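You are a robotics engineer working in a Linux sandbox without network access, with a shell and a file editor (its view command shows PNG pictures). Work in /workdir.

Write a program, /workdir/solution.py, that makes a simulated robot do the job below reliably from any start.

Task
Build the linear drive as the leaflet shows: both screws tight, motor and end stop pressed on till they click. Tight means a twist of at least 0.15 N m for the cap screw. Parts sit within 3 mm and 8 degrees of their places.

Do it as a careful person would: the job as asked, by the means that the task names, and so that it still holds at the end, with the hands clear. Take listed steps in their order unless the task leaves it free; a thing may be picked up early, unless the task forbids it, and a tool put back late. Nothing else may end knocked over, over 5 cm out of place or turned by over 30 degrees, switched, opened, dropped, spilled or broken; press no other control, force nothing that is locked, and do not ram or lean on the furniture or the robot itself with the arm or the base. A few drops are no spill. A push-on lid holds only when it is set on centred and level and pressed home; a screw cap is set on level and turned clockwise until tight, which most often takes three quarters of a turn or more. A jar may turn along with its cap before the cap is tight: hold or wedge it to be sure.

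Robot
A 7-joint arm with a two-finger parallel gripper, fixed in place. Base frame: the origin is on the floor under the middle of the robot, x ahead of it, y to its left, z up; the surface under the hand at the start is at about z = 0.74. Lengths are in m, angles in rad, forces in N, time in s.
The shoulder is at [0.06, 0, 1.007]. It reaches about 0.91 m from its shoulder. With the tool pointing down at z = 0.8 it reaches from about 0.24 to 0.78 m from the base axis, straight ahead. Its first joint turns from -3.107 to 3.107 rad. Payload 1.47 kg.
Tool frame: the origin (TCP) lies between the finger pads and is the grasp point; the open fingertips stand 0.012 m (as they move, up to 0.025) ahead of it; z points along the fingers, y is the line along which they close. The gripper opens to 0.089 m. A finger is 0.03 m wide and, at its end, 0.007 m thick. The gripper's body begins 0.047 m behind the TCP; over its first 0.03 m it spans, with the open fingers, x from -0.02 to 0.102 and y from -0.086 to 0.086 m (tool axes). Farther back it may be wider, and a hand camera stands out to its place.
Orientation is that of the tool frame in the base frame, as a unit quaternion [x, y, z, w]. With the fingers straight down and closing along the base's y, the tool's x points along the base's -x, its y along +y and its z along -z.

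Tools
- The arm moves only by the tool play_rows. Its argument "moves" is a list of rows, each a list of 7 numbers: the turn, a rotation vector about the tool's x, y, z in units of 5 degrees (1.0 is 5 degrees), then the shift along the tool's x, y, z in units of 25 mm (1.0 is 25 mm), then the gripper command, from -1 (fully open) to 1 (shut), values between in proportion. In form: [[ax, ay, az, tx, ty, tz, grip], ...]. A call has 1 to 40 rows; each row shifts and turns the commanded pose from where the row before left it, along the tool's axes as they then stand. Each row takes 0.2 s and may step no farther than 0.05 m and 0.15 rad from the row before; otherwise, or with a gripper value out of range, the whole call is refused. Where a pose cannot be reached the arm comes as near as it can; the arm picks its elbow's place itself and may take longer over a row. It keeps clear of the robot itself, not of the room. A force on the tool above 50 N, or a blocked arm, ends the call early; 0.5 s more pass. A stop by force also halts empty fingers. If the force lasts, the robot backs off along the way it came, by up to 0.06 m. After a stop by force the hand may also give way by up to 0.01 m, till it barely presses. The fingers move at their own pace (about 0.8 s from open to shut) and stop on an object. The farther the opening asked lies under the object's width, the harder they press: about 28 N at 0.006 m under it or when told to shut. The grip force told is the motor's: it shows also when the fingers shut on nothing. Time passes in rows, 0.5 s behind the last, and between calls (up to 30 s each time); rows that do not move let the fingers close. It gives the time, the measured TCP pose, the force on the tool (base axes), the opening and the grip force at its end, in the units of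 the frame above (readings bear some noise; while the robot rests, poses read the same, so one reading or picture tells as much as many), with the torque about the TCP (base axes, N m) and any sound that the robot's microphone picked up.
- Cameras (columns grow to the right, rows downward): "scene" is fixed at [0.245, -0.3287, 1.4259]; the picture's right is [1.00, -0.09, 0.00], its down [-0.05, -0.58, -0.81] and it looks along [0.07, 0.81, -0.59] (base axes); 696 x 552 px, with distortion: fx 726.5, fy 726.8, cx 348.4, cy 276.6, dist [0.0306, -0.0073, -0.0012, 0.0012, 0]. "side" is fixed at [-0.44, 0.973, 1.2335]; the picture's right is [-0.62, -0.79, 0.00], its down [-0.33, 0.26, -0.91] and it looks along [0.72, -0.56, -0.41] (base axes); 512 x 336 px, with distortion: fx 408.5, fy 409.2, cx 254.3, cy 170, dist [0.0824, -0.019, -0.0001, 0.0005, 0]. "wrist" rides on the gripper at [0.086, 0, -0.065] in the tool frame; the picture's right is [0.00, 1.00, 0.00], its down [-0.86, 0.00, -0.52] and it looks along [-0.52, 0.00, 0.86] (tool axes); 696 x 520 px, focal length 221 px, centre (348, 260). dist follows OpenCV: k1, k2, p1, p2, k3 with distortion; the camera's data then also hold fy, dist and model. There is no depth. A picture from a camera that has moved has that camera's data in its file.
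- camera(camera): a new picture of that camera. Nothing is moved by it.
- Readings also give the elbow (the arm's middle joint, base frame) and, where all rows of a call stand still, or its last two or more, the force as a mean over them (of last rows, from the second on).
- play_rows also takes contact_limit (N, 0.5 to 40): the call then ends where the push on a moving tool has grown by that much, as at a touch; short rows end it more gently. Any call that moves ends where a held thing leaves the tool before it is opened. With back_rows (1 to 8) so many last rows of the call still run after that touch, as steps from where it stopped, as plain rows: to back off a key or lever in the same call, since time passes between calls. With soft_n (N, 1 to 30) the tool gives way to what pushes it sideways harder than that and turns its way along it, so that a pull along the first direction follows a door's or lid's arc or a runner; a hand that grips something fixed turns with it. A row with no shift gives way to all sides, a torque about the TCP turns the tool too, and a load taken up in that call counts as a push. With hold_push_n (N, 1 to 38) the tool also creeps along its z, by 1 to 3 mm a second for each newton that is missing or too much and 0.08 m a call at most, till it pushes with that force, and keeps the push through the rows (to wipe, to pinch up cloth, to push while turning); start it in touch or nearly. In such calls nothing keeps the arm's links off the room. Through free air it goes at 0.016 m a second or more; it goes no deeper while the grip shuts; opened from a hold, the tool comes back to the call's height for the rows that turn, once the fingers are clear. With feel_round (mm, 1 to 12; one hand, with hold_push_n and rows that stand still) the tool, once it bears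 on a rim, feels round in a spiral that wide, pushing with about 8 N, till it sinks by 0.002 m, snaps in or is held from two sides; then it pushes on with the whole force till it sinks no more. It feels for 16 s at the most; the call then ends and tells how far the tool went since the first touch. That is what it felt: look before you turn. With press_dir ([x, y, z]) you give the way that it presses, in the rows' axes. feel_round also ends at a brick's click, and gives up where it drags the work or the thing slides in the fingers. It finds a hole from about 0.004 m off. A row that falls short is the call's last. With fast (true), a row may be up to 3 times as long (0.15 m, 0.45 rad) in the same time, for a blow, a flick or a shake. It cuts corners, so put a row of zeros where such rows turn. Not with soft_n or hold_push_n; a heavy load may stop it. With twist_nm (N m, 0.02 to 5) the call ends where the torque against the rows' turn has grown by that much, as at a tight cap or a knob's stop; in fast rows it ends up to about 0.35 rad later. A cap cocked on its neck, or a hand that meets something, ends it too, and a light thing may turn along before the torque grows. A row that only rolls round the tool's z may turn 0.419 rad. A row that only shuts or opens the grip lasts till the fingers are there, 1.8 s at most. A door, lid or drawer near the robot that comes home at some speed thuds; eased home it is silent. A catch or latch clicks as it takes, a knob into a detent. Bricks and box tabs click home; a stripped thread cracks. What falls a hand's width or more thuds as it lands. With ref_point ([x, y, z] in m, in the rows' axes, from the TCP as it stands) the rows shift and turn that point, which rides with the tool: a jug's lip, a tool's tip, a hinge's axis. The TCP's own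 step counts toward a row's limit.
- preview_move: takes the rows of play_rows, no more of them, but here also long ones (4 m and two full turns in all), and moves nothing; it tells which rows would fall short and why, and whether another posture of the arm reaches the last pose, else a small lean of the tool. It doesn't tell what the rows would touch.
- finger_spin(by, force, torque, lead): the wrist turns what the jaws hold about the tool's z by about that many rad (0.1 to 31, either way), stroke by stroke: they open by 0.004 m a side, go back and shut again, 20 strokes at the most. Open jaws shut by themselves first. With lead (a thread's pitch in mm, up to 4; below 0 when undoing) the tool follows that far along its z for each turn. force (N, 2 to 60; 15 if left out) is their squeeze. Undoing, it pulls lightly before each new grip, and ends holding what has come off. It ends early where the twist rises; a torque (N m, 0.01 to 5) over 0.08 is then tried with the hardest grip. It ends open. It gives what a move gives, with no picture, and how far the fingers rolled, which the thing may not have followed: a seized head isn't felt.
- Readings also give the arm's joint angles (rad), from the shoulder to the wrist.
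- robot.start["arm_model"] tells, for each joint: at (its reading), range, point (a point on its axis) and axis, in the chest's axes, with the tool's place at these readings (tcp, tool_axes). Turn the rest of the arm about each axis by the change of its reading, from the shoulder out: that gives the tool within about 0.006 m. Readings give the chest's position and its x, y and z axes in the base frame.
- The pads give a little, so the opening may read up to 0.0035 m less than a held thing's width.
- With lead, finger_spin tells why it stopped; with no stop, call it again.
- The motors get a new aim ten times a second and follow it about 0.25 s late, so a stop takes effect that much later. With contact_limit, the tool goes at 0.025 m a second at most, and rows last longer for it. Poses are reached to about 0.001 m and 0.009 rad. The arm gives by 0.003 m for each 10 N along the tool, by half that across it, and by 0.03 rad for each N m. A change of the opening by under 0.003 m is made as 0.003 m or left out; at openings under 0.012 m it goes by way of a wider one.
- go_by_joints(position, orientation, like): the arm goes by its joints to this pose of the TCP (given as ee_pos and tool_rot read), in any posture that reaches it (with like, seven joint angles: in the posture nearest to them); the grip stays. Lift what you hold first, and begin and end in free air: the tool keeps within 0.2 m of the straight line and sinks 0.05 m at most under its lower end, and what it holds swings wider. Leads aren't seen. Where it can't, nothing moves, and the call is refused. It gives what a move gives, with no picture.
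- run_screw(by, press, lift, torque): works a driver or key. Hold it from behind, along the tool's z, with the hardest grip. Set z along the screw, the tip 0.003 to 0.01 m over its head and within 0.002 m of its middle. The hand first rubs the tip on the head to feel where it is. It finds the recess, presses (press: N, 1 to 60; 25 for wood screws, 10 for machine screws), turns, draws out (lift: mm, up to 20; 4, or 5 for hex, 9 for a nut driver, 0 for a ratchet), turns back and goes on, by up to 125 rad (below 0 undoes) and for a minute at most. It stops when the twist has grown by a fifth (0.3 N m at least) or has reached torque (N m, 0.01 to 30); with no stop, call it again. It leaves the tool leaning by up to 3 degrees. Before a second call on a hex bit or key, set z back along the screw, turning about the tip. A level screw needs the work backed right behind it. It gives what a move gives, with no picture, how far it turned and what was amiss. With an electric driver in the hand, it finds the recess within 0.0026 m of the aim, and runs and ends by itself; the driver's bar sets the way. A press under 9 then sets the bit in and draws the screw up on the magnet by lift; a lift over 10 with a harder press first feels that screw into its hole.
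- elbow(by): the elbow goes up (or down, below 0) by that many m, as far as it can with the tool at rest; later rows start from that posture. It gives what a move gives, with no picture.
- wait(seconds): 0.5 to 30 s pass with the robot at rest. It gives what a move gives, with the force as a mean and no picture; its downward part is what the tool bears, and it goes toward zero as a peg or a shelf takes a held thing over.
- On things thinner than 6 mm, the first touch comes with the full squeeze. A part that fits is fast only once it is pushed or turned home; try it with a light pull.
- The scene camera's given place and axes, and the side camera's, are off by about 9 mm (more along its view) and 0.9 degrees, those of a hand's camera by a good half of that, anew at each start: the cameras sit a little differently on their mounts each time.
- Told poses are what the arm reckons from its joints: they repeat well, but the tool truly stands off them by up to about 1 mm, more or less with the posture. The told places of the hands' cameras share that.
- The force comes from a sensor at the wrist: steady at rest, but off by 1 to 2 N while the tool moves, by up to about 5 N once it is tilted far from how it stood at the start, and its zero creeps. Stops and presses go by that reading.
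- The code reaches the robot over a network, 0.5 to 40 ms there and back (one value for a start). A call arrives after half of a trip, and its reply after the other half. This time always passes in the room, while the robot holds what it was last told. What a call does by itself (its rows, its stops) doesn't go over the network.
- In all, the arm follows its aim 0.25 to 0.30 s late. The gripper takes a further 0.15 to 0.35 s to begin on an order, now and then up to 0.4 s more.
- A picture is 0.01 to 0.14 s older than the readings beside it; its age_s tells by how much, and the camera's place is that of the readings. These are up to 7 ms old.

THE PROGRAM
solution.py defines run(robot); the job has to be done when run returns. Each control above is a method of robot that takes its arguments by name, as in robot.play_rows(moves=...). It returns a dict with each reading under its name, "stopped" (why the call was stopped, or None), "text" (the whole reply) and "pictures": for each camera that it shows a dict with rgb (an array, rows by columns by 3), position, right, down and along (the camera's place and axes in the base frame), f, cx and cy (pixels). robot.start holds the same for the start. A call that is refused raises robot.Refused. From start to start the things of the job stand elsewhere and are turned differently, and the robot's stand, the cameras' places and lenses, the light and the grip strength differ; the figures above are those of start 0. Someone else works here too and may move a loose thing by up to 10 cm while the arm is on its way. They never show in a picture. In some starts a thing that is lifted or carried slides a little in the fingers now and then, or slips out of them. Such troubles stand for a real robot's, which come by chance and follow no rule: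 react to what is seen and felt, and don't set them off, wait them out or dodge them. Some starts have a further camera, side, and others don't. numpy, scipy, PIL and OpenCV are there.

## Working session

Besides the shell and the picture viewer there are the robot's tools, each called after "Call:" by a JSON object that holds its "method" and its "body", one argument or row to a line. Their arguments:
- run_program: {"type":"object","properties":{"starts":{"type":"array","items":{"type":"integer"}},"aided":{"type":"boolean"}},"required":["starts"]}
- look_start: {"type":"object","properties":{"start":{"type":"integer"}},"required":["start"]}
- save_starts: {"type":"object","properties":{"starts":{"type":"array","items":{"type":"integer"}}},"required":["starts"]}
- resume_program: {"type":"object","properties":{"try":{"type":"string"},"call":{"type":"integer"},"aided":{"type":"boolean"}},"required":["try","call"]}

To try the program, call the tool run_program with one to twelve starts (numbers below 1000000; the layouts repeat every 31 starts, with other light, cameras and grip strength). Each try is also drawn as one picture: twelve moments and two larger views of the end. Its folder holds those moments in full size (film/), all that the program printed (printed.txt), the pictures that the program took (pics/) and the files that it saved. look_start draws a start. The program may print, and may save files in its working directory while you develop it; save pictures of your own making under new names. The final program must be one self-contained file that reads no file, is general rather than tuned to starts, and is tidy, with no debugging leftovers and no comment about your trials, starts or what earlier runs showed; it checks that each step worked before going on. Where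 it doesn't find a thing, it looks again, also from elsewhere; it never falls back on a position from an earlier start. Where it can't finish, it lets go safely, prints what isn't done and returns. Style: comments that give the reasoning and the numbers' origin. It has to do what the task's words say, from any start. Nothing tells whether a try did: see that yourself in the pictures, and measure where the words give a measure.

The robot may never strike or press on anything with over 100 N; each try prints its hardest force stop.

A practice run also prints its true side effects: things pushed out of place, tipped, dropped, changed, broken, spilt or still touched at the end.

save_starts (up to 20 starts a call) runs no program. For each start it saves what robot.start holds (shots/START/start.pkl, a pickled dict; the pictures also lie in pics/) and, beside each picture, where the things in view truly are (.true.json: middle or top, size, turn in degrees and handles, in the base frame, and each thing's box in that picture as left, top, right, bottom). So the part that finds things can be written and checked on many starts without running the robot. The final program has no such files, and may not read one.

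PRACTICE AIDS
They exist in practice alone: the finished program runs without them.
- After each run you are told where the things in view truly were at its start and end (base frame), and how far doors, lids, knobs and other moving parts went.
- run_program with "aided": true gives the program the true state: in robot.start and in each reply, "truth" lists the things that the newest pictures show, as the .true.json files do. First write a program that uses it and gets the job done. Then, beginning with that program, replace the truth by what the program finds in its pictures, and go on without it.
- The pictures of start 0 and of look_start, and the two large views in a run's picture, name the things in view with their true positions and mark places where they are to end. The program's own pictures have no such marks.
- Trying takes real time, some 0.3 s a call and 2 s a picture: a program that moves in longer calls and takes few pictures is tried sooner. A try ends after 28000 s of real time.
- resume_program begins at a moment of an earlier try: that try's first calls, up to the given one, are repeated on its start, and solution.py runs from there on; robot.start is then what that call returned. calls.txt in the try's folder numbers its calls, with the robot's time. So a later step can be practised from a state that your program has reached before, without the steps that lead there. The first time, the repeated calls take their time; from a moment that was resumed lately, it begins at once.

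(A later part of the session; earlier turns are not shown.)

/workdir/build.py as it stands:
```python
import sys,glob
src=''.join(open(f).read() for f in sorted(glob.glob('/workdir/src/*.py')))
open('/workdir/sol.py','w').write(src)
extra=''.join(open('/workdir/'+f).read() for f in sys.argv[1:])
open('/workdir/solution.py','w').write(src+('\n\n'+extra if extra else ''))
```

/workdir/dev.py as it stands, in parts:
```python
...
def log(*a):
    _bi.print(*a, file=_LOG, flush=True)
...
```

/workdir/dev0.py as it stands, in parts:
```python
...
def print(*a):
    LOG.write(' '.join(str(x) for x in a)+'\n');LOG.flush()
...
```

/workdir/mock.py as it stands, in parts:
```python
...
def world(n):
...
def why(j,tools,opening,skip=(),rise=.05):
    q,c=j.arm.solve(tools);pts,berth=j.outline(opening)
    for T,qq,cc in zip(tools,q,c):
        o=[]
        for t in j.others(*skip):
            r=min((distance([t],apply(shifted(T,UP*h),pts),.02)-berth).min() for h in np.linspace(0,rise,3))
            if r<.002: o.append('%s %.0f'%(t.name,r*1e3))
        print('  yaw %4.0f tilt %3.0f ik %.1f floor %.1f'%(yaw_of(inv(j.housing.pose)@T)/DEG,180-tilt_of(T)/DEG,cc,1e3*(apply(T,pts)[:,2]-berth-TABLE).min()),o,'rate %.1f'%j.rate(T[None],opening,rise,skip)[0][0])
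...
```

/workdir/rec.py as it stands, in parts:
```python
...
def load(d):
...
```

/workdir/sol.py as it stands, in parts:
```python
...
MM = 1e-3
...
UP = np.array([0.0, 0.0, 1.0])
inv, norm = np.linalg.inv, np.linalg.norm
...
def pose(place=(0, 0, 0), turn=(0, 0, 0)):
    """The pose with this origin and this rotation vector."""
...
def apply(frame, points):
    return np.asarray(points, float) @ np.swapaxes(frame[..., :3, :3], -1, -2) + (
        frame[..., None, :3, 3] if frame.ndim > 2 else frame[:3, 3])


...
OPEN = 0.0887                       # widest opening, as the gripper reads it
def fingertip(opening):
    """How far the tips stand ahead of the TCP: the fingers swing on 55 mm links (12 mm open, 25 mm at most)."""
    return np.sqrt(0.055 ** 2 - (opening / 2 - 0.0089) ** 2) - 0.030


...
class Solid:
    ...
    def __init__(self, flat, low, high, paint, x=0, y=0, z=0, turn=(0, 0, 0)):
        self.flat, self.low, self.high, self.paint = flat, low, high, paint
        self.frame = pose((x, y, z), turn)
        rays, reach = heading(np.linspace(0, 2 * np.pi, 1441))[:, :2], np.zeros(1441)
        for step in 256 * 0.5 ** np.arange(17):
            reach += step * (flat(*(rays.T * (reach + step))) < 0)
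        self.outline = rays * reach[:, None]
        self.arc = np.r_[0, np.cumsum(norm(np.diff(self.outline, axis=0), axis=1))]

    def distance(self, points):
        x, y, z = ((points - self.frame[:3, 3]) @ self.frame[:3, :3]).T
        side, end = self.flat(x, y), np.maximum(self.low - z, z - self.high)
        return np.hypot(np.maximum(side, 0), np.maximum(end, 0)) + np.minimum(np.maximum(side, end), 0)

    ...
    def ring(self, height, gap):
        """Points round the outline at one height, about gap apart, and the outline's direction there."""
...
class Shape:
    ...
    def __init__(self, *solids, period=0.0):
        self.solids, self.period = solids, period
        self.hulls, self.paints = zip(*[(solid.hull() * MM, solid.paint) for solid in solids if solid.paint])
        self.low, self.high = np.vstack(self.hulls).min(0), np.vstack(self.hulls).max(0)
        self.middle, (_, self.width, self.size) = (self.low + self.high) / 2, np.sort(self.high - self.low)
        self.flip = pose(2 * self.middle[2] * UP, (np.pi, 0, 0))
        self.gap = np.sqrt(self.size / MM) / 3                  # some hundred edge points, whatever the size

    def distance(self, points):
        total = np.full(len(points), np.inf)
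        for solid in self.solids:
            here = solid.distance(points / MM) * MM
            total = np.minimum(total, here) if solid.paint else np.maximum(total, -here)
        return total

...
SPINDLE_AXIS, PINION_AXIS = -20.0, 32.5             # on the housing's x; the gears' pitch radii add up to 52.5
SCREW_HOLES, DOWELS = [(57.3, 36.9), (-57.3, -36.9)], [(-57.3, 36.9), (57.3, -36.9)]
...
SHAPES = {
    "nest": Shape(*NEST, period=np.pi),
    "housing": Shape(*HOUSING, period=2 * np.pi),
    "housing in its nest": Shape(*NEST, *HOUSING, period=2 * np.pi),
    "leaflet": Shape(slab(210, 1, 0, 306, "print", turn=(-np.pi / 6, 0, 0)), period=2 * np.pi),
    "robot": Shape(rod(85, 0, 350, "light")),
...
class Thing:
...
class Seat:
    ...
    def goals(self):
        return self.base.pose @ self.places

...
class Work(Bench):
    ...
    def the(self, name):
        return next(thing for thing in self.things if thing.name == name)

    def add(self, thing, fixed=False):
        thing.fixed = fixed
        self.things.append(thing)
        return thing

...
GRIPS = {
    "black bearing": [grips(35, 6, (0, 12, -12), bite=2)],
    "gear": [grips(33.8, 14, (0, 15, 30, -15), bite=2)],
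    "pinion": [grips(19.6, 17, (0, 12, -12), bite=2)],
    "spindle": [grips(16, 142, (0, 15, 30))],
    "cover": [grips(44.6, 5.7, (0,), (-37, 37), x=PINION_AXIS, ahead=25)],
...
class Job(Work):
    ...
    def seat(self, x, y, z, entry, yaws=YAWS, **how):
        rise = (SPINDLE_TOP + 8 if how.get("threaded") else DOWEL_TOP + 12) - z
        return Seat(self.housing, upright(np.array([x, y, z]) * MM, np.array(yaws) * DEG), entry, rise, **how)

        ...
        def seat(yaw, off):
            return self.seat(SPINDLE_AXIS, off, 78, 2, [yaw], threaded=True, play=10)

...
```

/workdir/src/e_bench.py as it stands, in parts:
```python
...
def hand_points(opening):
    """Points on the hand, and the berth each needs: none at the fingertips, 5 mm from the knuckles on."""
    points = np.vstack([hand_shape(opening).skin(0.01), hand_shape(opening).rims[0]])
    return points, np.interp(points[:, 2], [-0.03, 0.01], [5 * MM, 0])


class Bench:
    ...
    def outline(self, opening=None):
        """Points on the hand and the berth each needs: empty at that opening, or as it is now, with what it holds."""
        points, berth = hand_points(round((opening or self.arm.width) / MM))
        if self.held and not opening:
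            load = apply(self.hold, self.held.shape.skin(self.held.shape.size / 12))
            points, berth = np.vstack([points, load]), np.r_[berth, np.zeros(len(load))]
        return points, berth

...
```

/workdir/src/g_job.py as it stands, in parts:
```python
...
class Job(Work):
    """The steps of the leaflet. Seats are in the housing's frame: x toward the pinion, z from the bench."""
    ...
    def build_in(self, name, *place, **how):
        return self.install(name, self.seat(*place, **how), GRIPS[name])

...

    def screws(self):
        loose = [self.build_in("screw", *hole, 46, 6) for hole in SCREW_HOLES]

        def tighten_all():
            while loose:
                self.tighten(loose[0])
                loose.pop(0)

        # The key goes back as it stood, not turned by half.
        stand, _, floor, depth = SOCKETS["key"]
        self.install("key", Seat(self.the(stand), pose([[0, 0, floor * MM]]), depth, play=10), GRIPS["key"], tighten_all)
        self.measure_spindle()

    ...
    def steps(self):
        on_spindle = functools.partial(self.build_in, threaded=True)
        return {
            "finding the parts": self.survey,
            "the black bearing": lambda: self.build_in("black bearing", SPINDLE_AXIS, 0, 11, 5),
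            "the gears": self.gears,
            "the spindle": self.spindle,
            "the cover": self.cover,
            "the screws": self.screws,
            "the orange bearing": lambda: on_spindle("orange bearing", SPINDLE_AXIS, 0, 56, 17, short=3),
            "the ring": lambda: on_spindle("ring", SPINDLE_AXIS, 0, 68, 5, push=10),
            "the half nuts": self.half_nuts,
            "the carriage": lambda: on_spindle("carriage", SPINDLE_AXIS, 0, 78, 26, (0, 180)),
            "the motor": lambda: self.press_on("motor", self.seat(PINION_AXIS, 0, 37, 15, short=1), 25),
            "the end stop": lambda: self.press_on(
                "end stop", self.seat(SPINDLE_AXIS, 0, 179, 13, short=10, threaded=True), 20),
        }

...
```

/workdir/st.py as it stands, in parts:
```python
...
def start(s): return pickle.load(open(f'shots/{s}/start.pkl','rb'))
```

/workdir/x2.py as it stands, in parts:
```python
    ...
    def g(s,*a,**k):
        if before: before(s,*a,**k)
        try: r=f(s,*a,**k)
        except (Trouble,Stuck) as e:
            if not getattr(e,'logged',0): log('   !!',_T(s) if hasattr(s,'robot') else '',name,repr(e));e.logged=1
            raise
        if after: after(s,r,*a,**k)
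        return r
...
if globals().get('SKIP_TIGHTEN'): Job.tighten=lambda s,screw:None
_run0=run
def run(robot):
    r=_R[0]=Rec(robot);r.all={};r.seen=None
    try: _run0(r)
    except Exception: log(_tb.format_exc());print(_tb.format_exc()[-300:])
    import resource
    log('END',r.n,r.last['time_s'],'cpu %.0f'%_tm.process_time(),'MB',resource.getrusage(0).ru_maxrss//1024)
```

```bash
cd /workdir && cat x4.py | head -40; cat rec.py vz.py lg.py; head -5 runs/028_start65/calls.txt; sed -n 330,350p runs/028_start65/calls.txt | cut -c1-200
```

```text
# drop experiment (aided): pick each part by truth, drop it near/over the housing, take views
def _truth_things(r):
    out=[]
    for t in r.all.values():
        n=_N.get(t['name'])
        if not n: continue
        p=upright([*t['centre'][:2],t['foot_top_z'][0]],np.radians(t['yaw']))
        if n=='half nut': p=p@pose([-.0075,0,0])
        th=Thing(n,p);th.t=t;out.append(th)
    return out
def _run0(r):
    j=Job(r);arm=j.arm;rng=np.random.default_rng(int(_os.getcwd().split('start')[1]))
    housing=j.housing=j.guide=j.find_housing();arm.grip(0)
    shots=j.high_view(housing.middle,0,25);settle(housing,shots,[],.03,spin=True)
    for x,y,turn,lean in SURVEY: shots+=j.high_view(apply(housing.pose,(x,y,0)),turn,lean)
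    j.mount=calibrate(housing,shots,[],.016);j.add(housing,True);H=housing.pose;j.add(Thing('nest',H),True)
    facing=[upright((0,0,0),yaw_of(H)+turn*DEG) for turn in range(-30,31,6)]
    j.add(find('leaflet',shots,j.things,apply(H,(0,.3,0)),.3,facing)[1],True)
    for nm,p in (('spindle stand',(.16,.06,0)),('key stand',(.255,-.035,0))): j.add(Thing(nm,H@pose(p)),True)
    loose=[j.add(t) for t in _truth_things(r) if t.name!='housing'];j.floor=TABLE
    close=j.views(apply(H,(0,0,.046)),.15,6,(5,35,-25));j.mount=calibrate(housing,close+shots,j.others(housing),3*MM)
    log(_T(j),'surveyed; mount',(inv(j.told_mount)@j.mount)[:3,3]*1e3,turn_of(inv(j.told_mount)@j.mount)/DEG)
    F=open('drops.pkl','wb')
    for k in rng.permutation(len(loose)):
        t=loose[k];g=GRIPS.get(t.name) or GRIPS['far half nut']
        try:
            cost,joints=j.rate(t.pose@g.tools,g.width+SLACK,.06,[t])
            if not np.isfinite(cost).any(): continue
            i=np.argmin(cost+g.dislike);tool=t.pose@g.tools[i];arm.grip(g.width+SLACK)
            j.travel(shifted(tool,UP*.05),joints[i]);arm.line(tool,5*MM,contact_limit=4);arm.grip(0)
            if abs(arm.width-g.width)>.005: arm.grip(g.width+SLACK);arm.rise(.06);log('missed',t.name,arm.width);continue
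            j.things.remove(t);j.held,j.hold=t,inv(arm.pose)@t.pose;arm.rise(.055 if t.name in('key','spindle') else .03,.01)
            for _ in range(30):
                over=rng.random()<.5
                xy=rng.uniform([-.09,-.07],[.07,.07]) if over else rng.uniform([-.3,-.15],[.3,.12])
                z=rng.choice([.07,.07,.2]) if over else rng.choice([.03,.05,.07,.12])
                tools=upright(apply(H,(*xy,z)),YAWS*DEG)@inv(j.hold);cost,joints=j.rate(tools,g.width+SLACK,.01);i=np.argmin(cost+.1*abs(joints-arm.joints).max(1))
                if np.isfinite(cost[i]) and min(j.clearance(tools[i][None],joints[i][None]))[0]>.008: break
            j.travel(tools[i],joints[i]);start=apply(arm.pose@j.hold,t.shape.middle)
            arm.opening=g.width+.012
import pickle,cv2,numpy as np,glob,os
np.set_printoptions(precision=4,suppress=True,linewidth=200)
def load(d):
    L=[];f=open(f'/workdir/runs/{d}/rec.pkl','rb')
    try:
        while 1: L.append(pickle.load(f))
    except (EOFError,pickle.UnpicklingError): pass
    files=sorted(glob.glob(f'/workdir/runs/{d}/pics/*.png'),key=lambda f:int(os.path.basename(f).split('_')[0]));files=[f for f in files if int(os.path.basename(f).split('_')[0])>0]
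    cams=[l for l in L if l['name']=='camera']
    for l,f in zip(cams[::-1],files[::-1]): l['file']=f
    return L
def shots(d,tag=None): return [l for l in load(d) if l['name']=='camera' and (tag is None or l['tag'].startswith(tag))]
def pic(l):
    p=dict(next(iter(l['out']['pictures'].values())));p['rgb']=cv2.imread(l['file'])[...,::-1].copy();return p
import numpy as np,cv2,pickle,rec,mont,st
from sol import *
np.set_printoptions(precision=3,suppress=True,linewidth=200)
MOUNT = pose((0.086, 0, -0.065), turn_of(np.array([[0, -0.8557, -0.5174], [1, 0, 0], [0, -0.5174, 0.8557]])))
NAMES={'small black ball bearing':'black bearing','white gear wheel':'gear','brass pinion':'pinion','short threaded spindle':'spindle','blue housing cover':'cover','large orange ball bearing':'orange bearing','red buffer ring':'ring','bronze half nut':'half nut','green nut carriage':'carriage','cap screw':'screw','yellow end stop':'end stop','black motor':'motor','gear housing':'housing','tee handled hex key':'key'}
def true_things(T):
    out=[]
    for t in T:
        n=NAMES.get(t['name'])
        if not n: continue
        p=upright([*t['centre'][:2],t['foot_top_z'][0]],np.radians(t['yaw']))
        if n=='housing': p=p@pose([0,0,-.005])
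        if n=='half nut': p=p@pose([-.0075,0,0])
        out.append(Thing(n,p));out[-1].t=t
    return out
def mkshot(p,rd,mount=MOUNT):
    R=np.c_[p['right'],p['down'],p['along']]@MOUNT[:3,:3].T
    c=pose(rd['ee_pos'],turn_of(R))
    return Shot(p,c,mount,[Thing('hand',c,hand_shape(round(rd['gripper_width']*1000)))])
def survey(s,mount=MOUNT,tag=None,run='021'): return [mkshot(rec.pic(l),l['last'],mount) for l in rec.shots(f'{run}_start{s}',tag)]
def oldmount(s):
    c=np.load(f'cal{s}.npy');return pose([.0862,0,-.0644],turn_of(MOUNT))@pose(c[:3],c[3:])
def geoshots(mount): 
    out=[]
    for l in pickle.load(open('geo.pkl','rb')): s=mkshot(l['pic'],l['rd'],mount);s.tag=l['tag'];out.append(s)
    return out
def overlay(shot,things,others=(),focus=None,size=400,half=None,dots=True):
    f=focus or things[0]
    c=shot.project(f.middle);h=half or np.abs(shot.project(apply(f.pose,np.vstack(f.shape.hulls)))-c).max()*1.2+3
    k=size/(2*h);A=np.array([[k,0,size/2-k*c[0]],[0,k,size/2-k*c[1]]])
    im=cv2.warpAffine(np.uint8(np.clip(255*(shot.image[...,::-1]/255)**.7,0,255)),A,(size,size),flags=cv2.INTER_CUBIC)
    if dots:
      for t in things:
        e=Edges(shot,t,[o for o in list(others)+list(things) if o is not t])
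        for u in e.lay(t.pose)[0]@A[:,:2].T+A[:,2]: cv2.circle(im,(round(u[0]*4),round(u[1]*4)),4,(255,0,255),-1,cv2.LINE_AA,2)
    return im
def best(shots,t,n,others=()):
    sc=[]
    for s in shots:
        e=Edges(s,t,others);p=s.project(t.middle)
        sc.append(len(e.points)/max(norm(s.camera[:3,3]-t.middle),.12)**1.5*(((p>25)&(p<s.bounds-25)).all()))
    return [shots[i] for i in np.argsort(sc)[::-1][:n]]
def fixed(p):
    return Shot(p,pose(p['position'],turn_of(np.c_[p['right'],p['down'],p['along']])),np.eye(4))
def true_H(TT):
    for n,off in (('housing',(0,0,0)),('spindle',(.16,.06,.005)),('key',(.255,-.035,.004))):
        for t in TT:
            if t.name==n: return t.pose@pose(-np.array(off))
pal=np.array([(120,160,120),(70,100,70),(255,255,255),(130,130,130),(0,0,0),(30,50,30),(255,0,0),(255,150,100),(0,255,0),(0,0,255),(0,128,255),(0,255,255),(0,110,160),(0,70,100),(255,0,255),(200,150,200)],np.uint8)
import json,glob
def run_start(d):
    L=rec.load(d);s=dict(L[0]['out']);s['pictures']={}
    for f in glob.glob(f'/workdir/runs/{d}/pics/000_*.json'):
        p=json.load(open(f));p['rgb']=cv2.imread(f[:-4]+'png')[...,::-1].copy();s['pictures'][f.split('_')[-1][:-5]]=p
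    return s,L
def run_shots(d,a=0,b=10**6,mount=None):
    """shots of a run between calls a and b, with truth"""
    s,L=run_start(d);T=pose(s['ee_pos'],Rotation.from_quat(s['tool_rot']).as_rotvec());told=inv(T)@camera_pose(s['pictures']['wrist']);out=[]
    if mount is None:
        mount=told
        for l in open(f'/workdir/runs/{d}/log.txt'):
            if 'mount [' in l:
                v=np.array(l.split('mount')[1].replace('[',' ').replace(']',' ').split(),float);mount=told@pose(v[:3]*MM,v[3:]*DEG)
    for l in L:
        if l['name']=='camera' and a<=l['n']<=b:
            p=rec.pic(l);c=pose(l['last']['ee_pos'],turn_of(camera_pose(p)@inv(told)))
            sh=Shot(p,c,mount,[Thing('hand',c,hand_shape(round(l['last']['gripper_width']*1000)))]);sh.n=l['n'];sh.truth=l['out'].get('truth') or [];out.append(sh)
    return out
def all_truth(shots): return true_things(list({(t['name'],tuple(t['centre'])):t for s in shots for t in s.truth}.values()))
def labelled(shot,t,size=200,half=45):
    c=shot.project(t.middle);k=size/(2*half);A=np.array([[k,0,size/2-k*c[0]],[0,k,size/2-k*c[1]]])
    return np.vstack([overlay(shot,[t],size=size,half=half,dots=False),cv2.warpAffine(pal[shot.labels],A,(size,size),flags=cv2.INTER_NEAREST)])
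def find(name,S,K,c,r,turns=None,top=None):
    f=Search(name,S,K,c,r,top).roughly(turns)
    if not f: return 0,None
    if f[0][1].shape.size<.1: settle(f[0][1],S,K,2*MM,spin=f[0][1].upright)
    return f[0]
def drops(d):
    F=open(f'/workdir/runs/{d}/drops.pkl','rb');out=[]
    try:
        while 1: out.append(pickle.load(F))
    except EOFError: return out
# condensed logs: python lg.py RUN
import sys,glob,re
for d in sorted(glob.glob(f'/workdir/runs/{sys.argv[1]}_start*'),key=lambda d:int(d.split('start')[1])):
    print('==',d.split('/')[-1]);cur='';sc=[]
    for l in open(d+'/log.txt'):
        l=l.rstrip()
        if 'INSTALL' in l: cur=l;t0=int(l.split()[0]);continue
        if 'screw:' in l: sc.append(('T' if 'twist' in l else 'n' if 'recess' in l else '-' if 'None' in l else l.split('screw:')[1].split('turned')[0])+l.split('turned')[1].split()[0]);continue
        if ' tight ' in l: print('   ',' '.join(sc),l.strip());sc=[];continue
        show=any(k in l for k in('!!','LOOK','found','SHIFT','CLEAR','ASIDE','STRAYED','SLID','False','END','Trace','Error','File','closely','DROP','seam','MOVE'))
        m=re.search(r'err \((\S+) (\S+) (\S+)\|(\S+)',l)
        if m and 'hold' in l and (max(abs(float(x)) for x in m.groups()[:3])>2 or abs(float(m.group(4)))>6): show=True
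        if ' cost ' in l and float(l.split('cost')[1])>2.5: show=True
        if 'click' in l and 'snap' not in l: show=True
        if ' cost ' in l: tp=int(l.split()[0])
        if 'inserted' in l and 'key' not in cur and int(l.split()[0])-tp>42: show=True;l+=' calls %d'%(int(l.split()[0])-tp)
        if show:
            if cur and not cur.startswith('~'): print(cur);cur='~'+cur
            print(l[:170])
1 1.8 s play_rows
2 6.7 s go_by_joints
3 8.3 s go_by_joints
4 9.0 s play_rows
5 10.0 s play_rows
330 436.9 s play_rows
331 438.3 s play_rows
332 438.3 s camera
333 441.3 s play_rows
334 441.3 s camera
335 443.1 s play_rows
336 445.2 s play_rows
337 446.1 s go_by_joints
338 447.2 s go_by_joints
339 447.9 s play_rows
340 449.3 s play_rows
341 449.3 s camera
342 450.3 s play_rows
343 451.2 s play_rows
344 452.2 s play_rows
345 453.1 s play_rows
346 455.6 s play_rows
347 457.0 s play_rows
348 457.0 s camera
349 459.0 s play_rows
350 460.2 s play_rows
```

```bash
cd /workdir && python - <<'E'
import re
p='src/e_bench.py';s=open(p).read()
s=s.replace('''    return points, np.interp(points[:, 2], [-0.03, 0.01], [5 * MM, 0])''','''    return points, np.interp(points[:, 2] - fingertip(opening * MM), [-0.05, -0.012], [5 * MM, 0])''')
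s=s.replace('''hand_points(round((opening or self.arm.width) / MM))''','''hand_points(round(min(opening or self.arm.width, OPEN) / MM))''')
open(p,'w').write(s)
p='src/g_job.py';s=open(p).read()
s=s.replace('''    def screws(self):
        loose = [self.build_in("screw", *hole, 46, 6) for hole in SCREW_HOLES]

        def tighten_all():''','''    def screws(self):
        loose = [thing for thing in self.built if thing.name == "screw"]

        def tighten_all():''')
s=s.replace('''            "the screws": self.screws,''','''            "setting in the screws": lambda: [self.build_in("screw", *hole, 46, 6) for hole in SCREW_HOLES],
            "tightening the screws": self.screws,''')
open(p,'w').write(s)
s=open('x2.py').read()
s=s.replace('''_run0=run
''','''import glob as _gl
def _dump(j,step):
    ix=lambda t:j.things.index(t) if t in j.things else None
    st=dict(step=step,n=j.robot.n,time=j.robot.last['time_s'],ee=list(j.robot.last['ee_pos']),things=[(t.name,t.pose,t.fixed,t.checked) for t in j.things],housing=ix(j.housing),guide=ix(j.guide),built=[ix(t) for t in j.built],
        strayed=[ix(t) for t in j.strayed],plain={k:getattr(j,k) for k in('mount','told_mount','top','floor')},arm={k:getattr(j.arm,k) for k in('opening',)},start={k:v for k,v in j.robot.start.items() if k in('arm_model','chest position')},last=j.robot.last)
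    _pk.dump(st,open('state_%d.pkl'%j.robot.n,'wb'));log('STEP',j.robot.n,step)
def _find_state(r):
    if not r.start['time_s']: return None
    for f in sorted(_gl.glob('/workdir/runs/*/state_*.pkl'),reverse=True):
        st=_pk.load(open(f,'rb'))
        if abs(st['time']-r.start['time_s'])<(3 if globals().get('LOOSE_MATCH') else 1.0) and norm(np.array(st['ee'])-r.start['ee_pos'])<4e-4 and f.split('/')[-2].split('start')[1].split('_')[0]==_os.getcwd().split('start')[1].split('_')[0]: log('resumed',f);return st
    raise SystemExit('no state %s %s'%(r.start['time_s'],r.start['ee_pos']))
_init0=Job.__init__
def _init(j,r):
    j.st=st=_find_state(r)
    if st:
        r.n=st['n'];r.start={**st['last'],**st['start'],**r.start};r.last=r.start
        if 'wrist' not in (r.start.get('pictures') or {}): r.start['pictures']={'wrist':dict(position=[0,0,0],right=[1,0,0],down=[0,1,0],along=[0,0,1])}
    _init0(j,r)
    if st:
        j.things=[]
        for n,p,f,c in st['things']: j.add(Thing(n,p),f).checked=c
        j.housing,j.guide=j.things[st['housing']],j.things[st['guide']];j.built=[j.things[i] for i in st['built']];j.strayed=[j.things[i] for i in st['strayed']]
        j.__dict__.update(st['plain']);j.arm.__dict__.update(st['arm'])
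Job.__init__=_init
_steps0=Job.steps
def _steps(j):
    out={};S=_steps0(j);names=list(S)
    def mk(n):
        def f():
            if j.housing: _dump(j,n)
            if n==globals().get('STOP_AT'): raise SystemExit
            return S[n]()
        return f
    return {n:mk(n) for n in names[names.index(j.st['step']) if j.st else 0:]}
Job.steps=_steps
_run0=run
''')
s=s.replace("    except Exception: log(_tb","    except SystemExit as e: print('exit',e)\n    except Exception: log(_tb")
open('x2.py','w').write(s)
open('stop.py','w').write("STOP_AT='tightening the screws'\n")
E
python build.py dev.py stop.py x2.py && python -c "import solution"
```

```text
(no output)
```

Call:
{"method": "run_program", "body": {
  "starts": [93,96,99,101],
  "aided": true
}}

```text
start 93: the program ran to its end; ended at 626 s after 357 calls; force stops 0; side effects: none; picture: runs/029_start93/film.png
truly, at the start (base frame, m): small black ball bearing middle [0.001, 0.637, 0.745], turned -68.0 degrees; white gear wheel middle [0.156, 0.513, 0.751], turned -1.0 degrees; brass pinion middle [0.182, 0.39, 0.752], turned -76.0 degrees; short threaded spindle middle [0.495, 0.41, 0.835], turned -45.0 degrees; blue housing cover middle [0.13, 0.697, 0.748], turned -103.0 degrees; large orange ball bearing middle [0.077, 0.569, 0.746], turned -134.0 degrees; red buffer ring middle [0.274, 0.251, 0.745], turned 35.0 degrees; bronze half nut middle [0.097, 0.397, 0.753], turned 125.0 degrees; bronze half nut middle [0.269, 0.409, 0.753], turned -129.0 degrees; green nut carriage middle [0.576, 0.434, 0.757], turned -151.0 degrees; cap screw middle [0.384, 0.613, 0.75], turned 138.0 degrees; cap screw middle [0.509, 0.488, 0.75], turned -147.0 degrees; yellow end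 stop middle [0.641, 0.4, 0.749], turned -142.0 degrees; black motor middle [0.448, 0.499, 0.778], turned 179.0 degrees; tee handled hex key middle [0.495, 0.276, 0.798], turned -45.0 degrees; gear housing middle [0.339, 0.481, 0.77], turned -45.0 degrees
truly, at the end (base frame, m): small black ball bearing middle [0.001, 0.637, 0.745], turned -68.0 degrees; white gear wheel middle [0.156, 0.513, 0.751], turned -1.0 degrees; brass pinion middle [0.182, 0.39, 0.752], turned -76.0 degrees; short threaded spindle middle [0.495, 0.41, 0.835], turned -45.0 degrees; blue housing cover middle [0.13, 0.697, 0.748], turned -103.0 degrees; large orange ball bearing middle [0.077, 0.569, 0.746], turned -134.0 degrees; red buffer ring middle [0.274, 0.251, 0.745], turned 35.0 degrees; bronze half nut middle [0.097, 0.397, 0.753], turned 125.0 degrees; bronze half nut middle [0.269, 0.409, 0.753], turned -129.0 degrees; green nut carriage middle [0.576, 0.434, 0.757], turned -151.0 degrees; cap screw middle [0.384, 0.613, 0.75], turned 138.0 degrees; cap screw middle [0.509, 0.488, 0.75], turned -147.0 degrees; yellow end stop middle [0.641, 0.4, 0.749], turned -142.0 degrees; black motor middle [0.448, 0.499, 0.778], turned 179.0 degrees; gear housing middle [0.339, 0.481, 0.77], turned -45.0 degrees
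Trying again: the hand has no room for the black bearing.
Trying again: the hand has no room for the black bearing.
Trying again: the hand has no room for the black bearing.
Trying again: the hand has no room for the black bearing.
Trying again: the hand has no room for the black bearing.
Trying again: the hand has no room for the black bearing.
Trying again: the hand has no room for the black bearing.
Trying again: the hand has no room for the black bearing.
Trying again: the hand has no room for the black bearing.
Trying again: the hand has no room for the black bearing.
Trying again: the hand has no room for the black bearing.
Trying again: the hand has no room for the black bearing.
Stopped: the hand has no room for the black bearing. Not done: the black bearing, the gears, the spindle, the cover, setting in the screws, tightening the screws, the orange bearing, the ring, the half nuts, the carriage, the motor, the end stop.

start 96: the program ran to its end; ended at 609 s after 352 calls; force stops 0; side effects: none; picture: runs/029_start96/film.png
truly, at the start (base frame, m): small black ball bearing middle [0.425, 0.203, 0.745], turned -124.0 degrees; white gear wheel middle [0.121, 0.593, 0.751], turned 140.0 degrees; brass pinion middle [0.239, 0.476, 0.752], turned 145.0 degrees; short threaded spindle middle [0.566, 0.339, 0.835], turned -45.0 degrees; blue housing cover middle [0.331, 0.612, 0.748], turned 142.0 degrees; large orange ball bearing middle [0.171, 0.434, 0.746], turned 8.0 degrees; red buffer ring middle [0.126, 0.377, 0.745], turned 35.0 degrees; bronze half nut middle [0.318, 0.287, 0.753], turned -129.0 degrees; bronze half nut middle [0.289, 0.387, 0.753], turned 108.0 degrees; green nut carriage middle [0.242, 0.335, 0.757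], turned -127.0 degrees; cap screw middle [0.329, 0.164, 0.75], turned 169.0 degrees; cap screw middle [0.452, 0.051, 0.75], turned -74.0 degrees; yellow end stop middle [0.416, 0.291, 0.749], turned 150.0 degrees; black motor middle [0.449, 0.131, 0.778], turned -40.0 degrees
truly, at the end (base frame, m): small black ball bearing middle [0.425, 0.203, 0.745], turned -124.0 degrees; white gear wheel middle [0.121, 0.593, 0.751], turned 140.0 degrees; brass pinion middle [0.239, 0.476, 0.752], turned 145.0 degrees; short threaded spindle middle [0.566, 0.339, 0.835], turned -45.0 degrees; blue housing cover middle [0.331, 0.612, 0.748], turned 142.0 degrees; large orange ball bearing middle [0.171, 0.434, 0.746], turned 8.0 degrees; red buffer ring middle [0.126, 0.377, 0.745], turned 35.0 degrees; bronze half nut middle [0.318, 0.287, 0.753], turned -129.0 degrees; bronze half nut middle [0.289, 0.387, 0.753], turned 108.0 degrees; green nut carriage middle [0.242, 0.335, 0.757], turned -127.0 degrees; cap screw middle [0.329, 0.164, 0.75], turned 169.0 degrees; cap screw middle [0.452, 0.051, 0.75], turned -74.0 degrees; yellow end stop middle [0.416, 0.291, 0.749], turned 150.0 degrees; black motor middle [0.449, 0.131, 0.778], turned -40.0 degrees; tee handled hex key middle [0.566, 0.205, 0.798], turned -45.0 degrees; gear housing middle [0.41, 0.41, 0.77], turned -45.0 degrees
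Trying again: the hand has no room for the black bearing.
Trying again: the hand has no room for the black bearing.
Trying again: the hand has no room for the black bearing.
Trying again: the hand has no room for the black bearing.
Trying again: the hand has no room for the black bearing.
Trying again: the hand has no room for the black bearing.
Trying again: the hand has no room for the black bearing.
Trying again: the hand has no room for the black bearing.
Trying again: the hand has no room for the black bearing.
Trying again: the hand has no room for the black bearing.
Trying again: the hand has no room for the black bearing.
Trying again: the hand has no room for the black bearing.
Stopped: the hand has no room for the black bearing. Not done: the black bearing, the gears, the spindle, the cover, setting in the screws, tightening the screws, the orange bearing, the ring, the half nuts, the carriage, the motor, the end stop.

start 99: the program ran to its end; ended at 581 s after 334 calls; force stops 0; side effects: none; picture: runs/029_start99/film.png
truly, at the start (base frame, m): small black ball bearing middle [0.66, 0.055, 0.745], turned 94.0 degrees; white gear wheel middle [0.368, 0.334, 0.751], turned -16.0 degrees; brass pinion middle [0.371, 0.125, 0.752], turned -115.0 degrees; short threaded spindle middle [0.59, -0.16, 0.835], turned -90.0 degrees; blue housing cover middle [0.636, 0.249, 0.748], turned 174.0 degrees; large orange ball bearing middle [0.29, 0.152, 0.746], turned -169.0 degrees; red buffer ring middle [0.653, -0.028, 0.745], turned 14.0 degrees; bronze half nut middle [0.489, 0.172, 0.753], turned 177.0 degrees; bronze half nut middle [0.389, -0.086, 0.753], turned -14.0 degrees; green nut carriage middle [0.33, -0.201, 0.757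], turned 126.0 degrees; cap screw middle [0.68, -0.33, 0.75], turned -89.0 degrees; cap screw middle [0.537, -0.157, 0.75], turned 8.0 degrees; yellow end stop middle [0.666, -0.153, 0.749], turned -32.0 degrees; black motor middle [0.664, 0.122, 0.778], turned -178.0 degrees; gear housing middle [0.53, 0.0, 0.77], turned -90.0 degrees
truly, at the end (base frame, m): small black ball bearing middle [0.66, 0.055, 0.745], turned 94.0 degrees; white gear wheel middle [0.368, 0.334, 0.751], turned -16.0 degrees; brass pinion middle [0.371, 0.125, 0.752], turned -115.0 degrees; short threaded spindle middle [0.59, -0.16, 0.835], turned -90.0 degrees; blue housing cover middle [0.636, 0.249, 0.748], turned 174.0 degrees; large orange ball bearing middle [0.29, 0.152, 0.746], turned -169.0 degrees; red buffer ring middle [0.653, -0.028, 0.745], turned 14.0 degrees; bronze half nut middle [0.489, 0.172, 0.753], turned 177.0 degrees; bronze half nut middle [0.389, -0.086, 0.753], turned -14.0 degrees; green nut carriage middle [0.33, -0.201, 0.757], turned 126.0 degrees; cap screw middle [0.68, -0.33, 0.75], turned -89.0 degrees; cap screw middle [0.537, -0.157, 0.75], turned 8.0 degrees; yellow end stop middle [0.666, -0.153, 0.749], turned -32.0 degrees; black motor middle [0.664, 0.122, 0.778], turned -178.0 degrees; leaflet middle [0.851, 0.1, 0.873], turned -89.0 degrees; gear housing middle [0.53, 0.0, 0.77], turned -90.0 degrees
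Trying again: the hand has no room for the black bearing.
Trying again: the hand has no room for the black bearing.
Trying again: the hand has no room for the black bearing.
Trying again: the hand has no room for the black bearing.
Trying again: the hand has no room for the black bearing.
Trying again: the hand has no room for the black bearing.
Trying again: the hand has no room for the black bearing.
Trying again: the hand has no room for the black bearing.
Trying again: the hand has no room for the black bearing.
Trying again: the hand has no room for the black bearing.
Trying again: the hand has no room for the black bearing.
Trying again: the hand has no room for the black bearing.
Stopped: the hand has no room for the black bearing. Not done: the black bearing, the gears, the spindle, the cover, setting in the screws, tightening the screws, the orange bearing, the ring, the half nuts, the carriage, the motor, the end stop.

start 101: the program ran to its end; ended at 576 s after 335 calls; force stops 0; side effects: none; picture: runs/029_start101/film.png
truly, at the start (base frame, m): small black ball bearing middle [0.157, 0.512, 0.745], turned -108.0 degrees; white gear wheel middle [0.067, 0.581, 0.751], turned 103.0 degrees; brass pinion middle [0.363, 0.289, 0.752], turned -47.0 degrees; short threaded spindle middle [0.53, 0.375, 0.835], turned -45.0 degrees; blue housing cover middle [0.275, 0.637, 0.748], turned 107.0 degrees; large orange ball bearing middle [0.129, 0.43, 0.746], turned 76.0 degrees; red buffer ring middle [0.4, 0.169, 0.745], turned 9.0 degrees; bronze half nut middle [0.271, 0.389, 0.753], turned -22.0 degrees; bronze half nut middle [0.488, 0.318, 0.753], turned -97.0 degrees; green nut carriage middle [0.268, 0.312, 0.757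], turned 55.0 degrees; cap screw middle [0.453, 0.12, 0.75], turned -44.0 degrees; cap screw middle [0.677, 0.178, 0.75], turned 137.0 degrees; yellow end stop middle [0.474, 0.038, 0.749], turned 154.0 degrees; black motor middle [0.443, 0.361, 0.778], turned 107.0 degrees; tee handled hex key middle [0.53, 0.24, 0.798], turned -45.0 degrees; gear housing middle [0.375, 0.445, 0.77], turned -45.0 degrees
truly, at the end (base frame, m): small black ball bearing middle [0.157, 0.512, 0.745], turned -108.0 degrees; white gear wheel middle [0.067, 0.581, 0.751], turned 103.0 degrees; brass pinion middle [0.363, 0.289, 0.752], turned -47.0 degrees; short threaded spindle middle [0.53, 0.375, 0.835], turned -45.0 degrees; blue housing cover middle [0.275, 0.637, 0.748], turned 107.0 degrees; large orange ball bearing middle [0.129, 0.43, 0.746], turned 76.0 degrees; red buffer ring middle [0.4, 0.169, 0.745], turned 9.0 degrees; bronze half nut middle [0.271, 0.389, 0.753], turned -22.0 degrees; bronze half nut middle [0.488, 0.318, 0.753], turned -97.0 degrees; green nut carriage middle [0.268, 0.312, 0.757], turned 55.0 degrees; cap screw middle [0.453, 0.12, 0.75], turned -44.0 degrees; cap screw middle [0.677, 0.178, 0.75], turned 137.0 degrees; yellow end stop middle [0.474, 0.038, 0.749], turned 154.0 degrees; black motor middle [0.443, 0.361, 0.778], turned 107.0 degrees; gear housing middle [0.375, 0.445, 0.77], turned -45.0 degrees
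Trying again: the hand has no room for the black bearing.
Trying again: the hand has no room for the black bearing.
Trying again: the hand has no room for the black bearing.
Trying again: the hand has no room for the black bearing.
Trying again: the hand has no room for the black bearing.
Trying again: the hand has no room for the black bearing.
Trying again: the hand has no room for the black bearing.
Trying again: the hand has no room for the black bearing.
Trying again: the hand has no room for the black bearing.
Trying again: the hand has no room for the black bearing.
Trying again: the hand has no room for the black bearing.
Trying again: the hand has no room for the black bearing.
Stopped: the hand has no room for the black bearing. Not done: the black bearing, the gears, the spindle, the cover, setting in the screws, tightening the screws, the orange bearing, the ring, the half nuts, the carriage, the motor, the end stop.
```

```bash
cd /workdir && head -20 runs/029_start93/log.txt | cut -c1-250; cat mock.py
```

```text
   rough housing in its nest [(0.88, [0.336, 0.479, 0.767]), (0.58, [0.608, 0.519, 0.767]), (0.45, [0.478, 0.683, 0.767])]
   rough housing in its nest [(1.09, [0.355, 0.479, 0.767]), (0.48, [0.589, 0.384, 0.767]), (0.44, [0.334, 0.497, 0.767])]
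   rough housing in its nest [(1.08, [0.346, 0.484, 0.767]), (0.54, [0.569, 0.391, 0.767])]
   rough end stop [(1.11, [0.64, 0.399, 0.749]), (0.82, [0.097, 0.392, 0.749])]
   closely end stop 1.63 [0.6402 0.3996 0.749 ]
106 170s surveyed; mount [-1.9913  5.7478 -9.5616] [-0.453  -0.1308 -0.3463]
    hous(0.0 -0.3 -0.1 key(-1.3 -0.5 -0.4 spin(-1.0 0.4 0.0 cove(-1.1 -0.7 -0.3 gear(0.3 -0.7 0.5 moto(-1.0 -0.6 0.0 ring(-0.9 -0.6 0.0 carr(-0.6 -0.1 -0.3 pini(-0.4 -0.9 0.0 end (-1.0 0.1 0.0 oran(-0.7 -0.3 0.0 blac(-0.4 -0.0 0.5 half(-0.7 -0.0 0.0 
STEP 106 the black bearing
106 170s INSTALL black bearing
  CLEAR WAY black bearing
   !! 106 170s clear_way Trouble('the hand has no room for the black bearing')
   106 170s LOOK AGAIN black bearing [0.0006 0.637  0.7455] lastfit 0.69 242 (-0.4 -0.0 0.5|0 tilt 0/0)
   closely black bearing 1.52 [0.001  0.6366 0.7455]
   128 202s found black bearing [0.001  0.6366 0.7455] (-0.0 -0.4 0.5|0 tilt 0/0)
  CLEAR WAY black bearing
   !! 128 202s clear_way Trouble('the hand has no room for the black bearing')
   128 202s LOOK AGAIN black bearing [0.001  0.6366 0.7455] lastfit 0.71 602 (-0.0 -0.4 0.5|0 tilt 0/0)
   closely black bearing 1.44 [0.0009 0.6366 0.7455]
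   151 244s found black bearing [0.0009 0.6366 0.7455] (-0.1 -0.4 0.5|0 tilt 0/0)
  CLEAR WAY black bearing
# kinematic smoke test of the whole flow on true layouts (no pictures, no contacts)
from vz import *
import sol,sys,time,traceback
class Fake:
    class Refused(Exception): pass
    def __init__(s,n): s.start=st.start(n)
class MArm(Arm):
    n=0
    def _go(s,T):
        j,c=s.solve(T[None],s.joints);s.joints=j[0];s.pose=T;s.n+=1
        if not np.isfinite(c[0]): s.bad=getattr(s,'bad',0)+1
    def play(s,rows,**o): s.heard+='snap ' if 'hold_push_n' in o else ''
    def line(s,T,step=0,**o): s._go(T)
    def jump(s,j): s.joints=j;s.pose=s.chain(j[None])[0][0];s.n+=1
    def grip(s,o): s.opening=o;s.width=max(o,s.next if o<.03 else 0)
    next=0
class L:
    def __init__(s,*a): pass
    def follow(s,h,shot): return h
class Sh: 
    def __init__(s,c): s.camera=c
class MJob(Job):
    def shoot(s,p=None): return Sh(s.arm.pose@s.mount)
    def pick(s,t,way):
        s.out.append('%s%s:%.1f'%('>' if s.sh else '',t.name[:4],way.cost));s.arm.next=way.width;Job.pick(s,t,way);s.arm.next=0
    def look_again(s,t):
        s.strayed.remove(t)
        if t.name in SQUAT and .1<tilt_of(t.pose)<.7: t.pose=upright([*t.middle[:2],TABLE])
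        t.checked=True
    def inspect(s,*a): return True
    def tighten(s,screw): pass
    sh=0
    def shift(s,t,*a):
        s.sh+=1
        try: Job.shift(s,t,*a)
        finally: s.sh-=1
    def squeeze(s,n):
        s.arm.next=.029;r=Job.squeeze(s,n);s.arm.next=0;return r
    def insert(s,seat,place): s.arm.line(shifted(seat.goals[place],UP*seat.short)@inv(s.hold))
    def measure_spindle(s): pass
sol.fit=lambda *a,**k:(1,200);sol.settle=lambda *a,**k:1;sol.Likeness=L;sol.seam=lambda *a:0
SCR=pickle.load(open('scr.pkl','rb'));LEAF=pickle.load(open('leaf.pkl','rb'))
for k,p in LEAF.items():
    if p[0,0]<0: LEAF[k]=p@pose((0,.153,0),(0,0,np.pi))
def world(n):
    j=MJob(Fake(n));j.arm=MArm(j.robot);j.out=[];T=st.truth(n);TT=true_things(T);H=true_H(TT);j.floor=TABLE
    j.housing=j.guide=j.add(Thing('housing',H),True);j.add(Thing('nest',H),True);j.built=[j.housing]
    for nm,p in (('spindle stand',(.16,.06,0)),('spindle',(.16,.06,.005)),('key stand',(.255,-.035,0)),('key',(.255,-.035,.004))): j.add(Thing(nm,H@pose(p)),'stand' in nm)
    j.add(Thing('leaflet',H@LEAF[n]),True)
    for t in TT:
        if t.name in LOOSE and not any(o.name==t.name and norm(o.middle-t.middle)<.005 for o in j.things):
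            if t.t['tilt']>30:
                t.pose=pose(t.t['centre'])@upright((0,0,0),np.radians(t.t['yaw']))@pose(turn=(0,np.radians(t.t['tilt']),0))@pose(-t.shape.middle);t.pose=shifted(t.pose,UP*(TABLE-t.bottom))
            if t.t['tilt']>30 and n in SCR: t.pose=SCR[n]
            j.add(t)
    for name in LOOSE:
        if sum(t.name==name for t in j.things)<LOOSE.count(name): j.out.append('(no %s)'%name);j.add(Thing(name,H@pose((-.05-.06*len(j.out),-.2,0))))
    j.top=ConvexHull(apply(H,grid([-.64,.64],[-.26,.44],[0]))[:,:2])
    return j
if __name__=='__main__':
  for n in eval(sys.argv[1]):
    j=world(n);t0=time.time();sol.print=lambda *a:j.out.append('['+a[0][14:]+']')
    try:
        for name,step in list(j.steps().items())[1:]: step()
    except (Stuck,Trouble) as e: j.out.append('STUCK '+name+str(e))
    except Exception: j.out.append(traceback.format_exc())
    print(n,*[o for o in dict.fromkeys(j.out) if not(o[-4]==':' and o[0]!='>' and float(o[-3:])<2)],'| %.0fs'%(time.time()-t0),getattr(j.arm,'bad',''),flush=True)
def why(j,tools,opening,skip=(),rise=.05):
    q,c=j.arm.solve(tools);pts,berth=j.outline(opening)
    for T,qq,cc in zip(tools,q,c):
        o=[]
        for t in j.others(*skip):
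            r=min((distance([t],apply(shifted(T,UP*h),pts),.02)-berth).min() for h in np.linspace(0,rise,3))
            if r<.002: o.append('%s %.0f'%(t.name,r*1e3))
        print('  yaw %4.0f tilt %3.0f ik %.1f floor %.1f'%(yaw_of(inv(j.housing.pose)@T)/DEG,180-tilt_of(T)/DEG,cc,1e3*(apply(T,pts)[:,2]-berth-TABLE).min()),o,'rate %.1f'%j.rate(T[None],opening,rise,skip)[0][0])
def plot(j,f='v/m.png'):
    im=np.full((560,1000,3),230,np.uint8);px=lambda p:np.int32(apply(inv(j.housing.pose),p)[...,:2]*[1000,-1000]+[500,300])
    for t in j.things:
        for h in t.shape.hulls: cv2.polylines(im,[cv2.convexHull(px(apply(t.pose,h)))],True,(0,0,0),1,cv2.LINE_AA)
        cv2.putText(im,t.name[:6],tuple(map(int,px(t.middle))),0,.4,(0,0,255),1)
    for r in (.3,.5,.7): cv2.circle(im,tuple(map(int,px(j.arm.pivots[0]))),int(r*1000),(200,150,0),1)
    return im
```

```bash
cd /workdir && timeout 100 python mock.py "[0]" | cut -c1-300; python - <<'E'
from mock import *
j=world(0);t=j.the('black bearing');g=GRIPS['black bearing'][0]
why(j,(t.pose@g.tools)[:6],.045,[t])
s=j.seat(SPINDLE_AXIS,0,11,5)
why(j,(s.goals[0]@g.tools)[:72:6],.045,[t])
E
```

```text
0 [the hand has no room for the black bearing.] STUCK the black bearingthe hand has no room for the black bearing | 13s 
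  yaw  -23 tilt   0 ik 0.8 floor 7.0 [] rate 1.6
  yaw  -23 tilt  12 ik 1.3 floor 7.0 [] rate 2.7
  yaw  -23 tilt  12 ik 0.3 floor 7.0 [] rate 0.7
  yaw   -8 tilt   0 ik 0.1 floor 7.0 [] rate 0.2
  yaw   -8 tilt  12 ik 0.4 floor 7.0 [] rate 0.7
  yaw   -8 tilt  12 ik 0.0 floor 7.0 [] rate 0.0
  yaw    0 tilt   0 ik 0.0 floor 18.0 ['housing -0', 'nest 1'] rate inf
  yaw   30 tilt   0 ik 0.0 floor 18.0 ['housing -0', 'nest 1'] rate inf
  yaw   60 tilt   0 ik 0.0 floor 18.0 ['housing -0', 'nest 1'] rate inf
  yaw   90 tilt   0 ik 0.0 floor 18.0 ['housing -0', 'nest 1'] rate inf
  yaw  120 tilt   0 ik 0.0 floor 18.0 ['housing -0', 'nest 1'] rate inf
  yaw  150 tilt   0 ik 0.0 floor 18.0 ['housing -0', 'nest 1'] rate inf
  yaw  180 tilt   0 ik 0.0 floor 18.0 ['housing -0', 'nest 1'] rate inf
  yaw -150 tilt   0 ik 0.0 floor 18.0 ['housing -0', 'nest 1'] rate inf
  yaw -120 tilt   0 ik 0.0 floor 18.0 ['housing -0', 'nest 1'] rate inf
  yaw  -90 tilt   0 ik 0.7 floor 18.0 ['housing -0', 'nest 1'] rate inf
  yaw  -60 tilt   0 ik 0.9 floor 18.0 ['housing -0', 'nest 1'] rate inf
  yaw  -30 tilt   0 ik 0.0 floor 18.0 ['housing -0', 'nest 1'] rate inf
```

```bash
cd /workdir && python - <<'E'
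p='src/c_shapes.py';s=open(p).read()
s=s.replace('''        self.frame = pose((x, y, z), turn)
        rays''','''        self.frame, self.ends = pose((x, y, z), turn), (low, high)
        rays''')
s=s.replace("np.maximum(self.low - z, z - self.high)","np.maximum(self.ends[0] - z, z - self.ends[1])")
s=s.replace('''        self.gap = np.sqrt(self.size / MM) / 3                  # some hundred edge points, whatever the size
''','''        self.gap = np.sqrt(self.size / MM) / 3                  # some hundred edge points, whatever the size
        for hole in (solid for solid in solids if not solid.paint):     # its open ends go on, else they seem lidded
            beyond = apply(hole.frame, np.outer([hole.low - 0.5, hole.high + 0.5], UP)) * MM
            hole.ends = np.where(self.distance(beyond) > 0, (-999, 999), (hole.low, hole.high))
''')
open(p,'w').write(s)
E
python build.py && python - <<'E'
from sol import *
for n,s in SHAPES.items(): print(n,[(h.low,h.high,tuple(h.ends)) for h in s.solids if not h.paint])
E
(timeout 250 python mock.py "[0,3,7]" | cut -c1-300 &  timeout 250 python mock.py "[29,13,11]" | cut -c1-300; wait)
```

```text
nest [(5, 17.5, (np.float64(-999.0), np.float64(999.0)))]
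housing [(16, 46.5, (np.float64(-999.0), np.float64(999.0))), (16, 46.5, (np.float64(16.0), np.float64(999.0))), (25, 46.5, (np.float64(25.0), np.float64(999.0))), (25, 46.5, (np.float64(25.0), np.float64(999.0))), (11, 16, (np.int64(-999), np.int64(999)))]
housing in its nest [(5, 17.5, (np.float64(-999.0), np.float64(999.0))), (16, 46.5, (np.float64(-999.0), np.float64(999.0))), (16, 46.5, (np.float64(16.0), np.float64(999.0))), (25, 46.5, (np.float64(25.0), np.float64(999.0))), (25, 46.5, (np.float64(25.0), np.float64(999.0))), (11, 16, (np.int64(-999), np.int64(999)))]
leaflet []
robot []
spindle stand [(5, 47, (np.int64(5), np.int64(999))), (5, 23, (np.int64(5), np.int64(999)))]
key stand [(4, 43.7, (np.float64(4.0), np.float64(999.0))), (4, 20, (np.int64(4), np.int64(999))), (4, 20, (np.int64(4), np.int64(999)))]
black bearing [(0, 11, (np.int64(-999), np.int64(999)))]
orange bearing [(0, 12, (np.int64(-999), np.int64(999)))]
gear []
gear hub [(0, 23, (np.int64(-999), np.int64(999)))]
pinion [(0, 24, (np.int64(-999), np.int64(999)))]
spindle []
cover [(9, 15.3, (np.float64(-999.0), np.float64(999.0))), (0, 9, (np.int64(-999), np.int64(999))), (5, 11.4, (np.float64(-999.0), np.float64(999.0))), (0, 5, (np.int64(-999), np.int64(999))), (0, 5, (np.int64(-999), np.int64(999))), (0, 5, (np.int64(-999), np.int64(999))), (0, 5, (np.int64(-999), np.int64(999))), (0, 5, (np.int64(-999), np.int64(999)))]
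screw [(17, 21, (np.int64(17), np.int64(999)))]
key []
ring [(0, 10, (np.int64(-999), np.int64(999)))]
half nut [(0, 26, (np.int64(-999), np.int64(999)))]
carriage [(0, 26, (np.int64(-999), np.int64(999))), (26, 33.3, (np.float64(-999.0), np.float64(999.0)))]
motor []
end stop [(0, 13, (np.int64(-999), np.int64(13)))]
0 | 40s 
3 half:2.2 | 27s 
7 >cove:0.9 >scre:1.2 >scre:1.3 | 62s 
29 pini:3.2 >cove:0.8 half:2.1 >half:0.9 | 63s 
13 cove:7.2 >moto:0.2 >half:2.0 | 61s 1
11 >scre:0.9 >scre:1.4 | 28s 
```

```bash
cd /workdir && python - <<'E'
p='src/c_shapes.py';s=open(p).read()
s=s.replace('''            beyond = apply(hole.frame, np.outer([hole.low - 0.5, hole.high + 0.5], UP)) * MM
            hole.ends = np.where(self.distance(beyond) > 0, (-999, 999), (hole.low, hole.high))
''','''            beyond = [self.distance(hole.ring(z, 5)[0] * MM).min() for z in (hole.low - 0.5, hole.high + 0.5)]
            hole.ends = np.where(np.array(beyond) > 0, (-999, 999), (hole.low, hole.high))
''')
open(p,'w').write(s)
E
python build.py && python - <<'E'
from sol import *
for n,s in SHAPES.items(): print(n,[(h.low,h.high,h.ends.tolist()) for h in s.solids if not h.paint])
E
(timeout 250 python mock.py "[0,3,7]" | cut -c1-300 &  timeout 250 python mock.py "[29,13,11]" | cut -c1-300; wait); python build.py dev.py stop.py x2.py
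```

```text
nest [(5, 17.5, [5.0, 999.0])]
housing [(16, 46.5, [16.0, 999.0]), (16, 46.5, [16.0, 999.0]), (25, 46.5, [25.0, 999.0]), (25, 46.5, [25.0, 999.0]), (11, 16, [11, 999])]
housing in its nest [(5, 17.5, [5.0, 999.0]), (16, 46.5, [16.0, 999.0]), (16, 46.5, [16.0, 999.0]), (25, 46.5, [25.0, 999.0]), (25, 46.5, [25.0, 999.0]), (11, 16, [11, 999])]
leaflet []
robot []
spindle stand [(5, 47, [5, 999]), (5, 23, [5, 999])]
key stand [(4, 43.7, [4.0, 999.0]), (4, 20, [4, 999]), (4, 20, [4, 999])]
black bearing [(0, 11, [-999, 999])]
orange bearing [(0, 12, [-999, 999])]
gear []
gear hub [(0, 23, [-999, 999])]
pinion [(0, 24, [-999, 999])]
spindle []
cover [(9, 15.3, [9.0, 999.0]), (0, 9, [-999, 999]), (5, 11.4, [5.0, 999.0]), (0, 5, [-999, 999]), (0, 5, [-999, 999]), (0, 5, [-999, 999]), (0, 5, [-999, 999]), (0, 5, [-999, 999])]
screw [(17, 21, [17, 999])]
key []
ring [(0, 10, [-999, 999])]
half nut [(0, 26, [-999, 999])]
carriage [(0, 26, [-999, 26]), (26, 33.3, [-999.0, 999.0])]
motor []
end stop [(0, 13, [-999, 13])]
0 | 42s 
3 half:2.2 | 26s 
7 >cove:0.9 >scre:1.2 >scre:1.3 | 57s 
29 pini:3.2 >cove:0.8 half:2.1 >half:0.9 | 59s 
13 cove:7.2 >moto:0.2 >half:2.0 | 55s 1
11 >scre:0.9 >scre:1.4 | 27s 
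```

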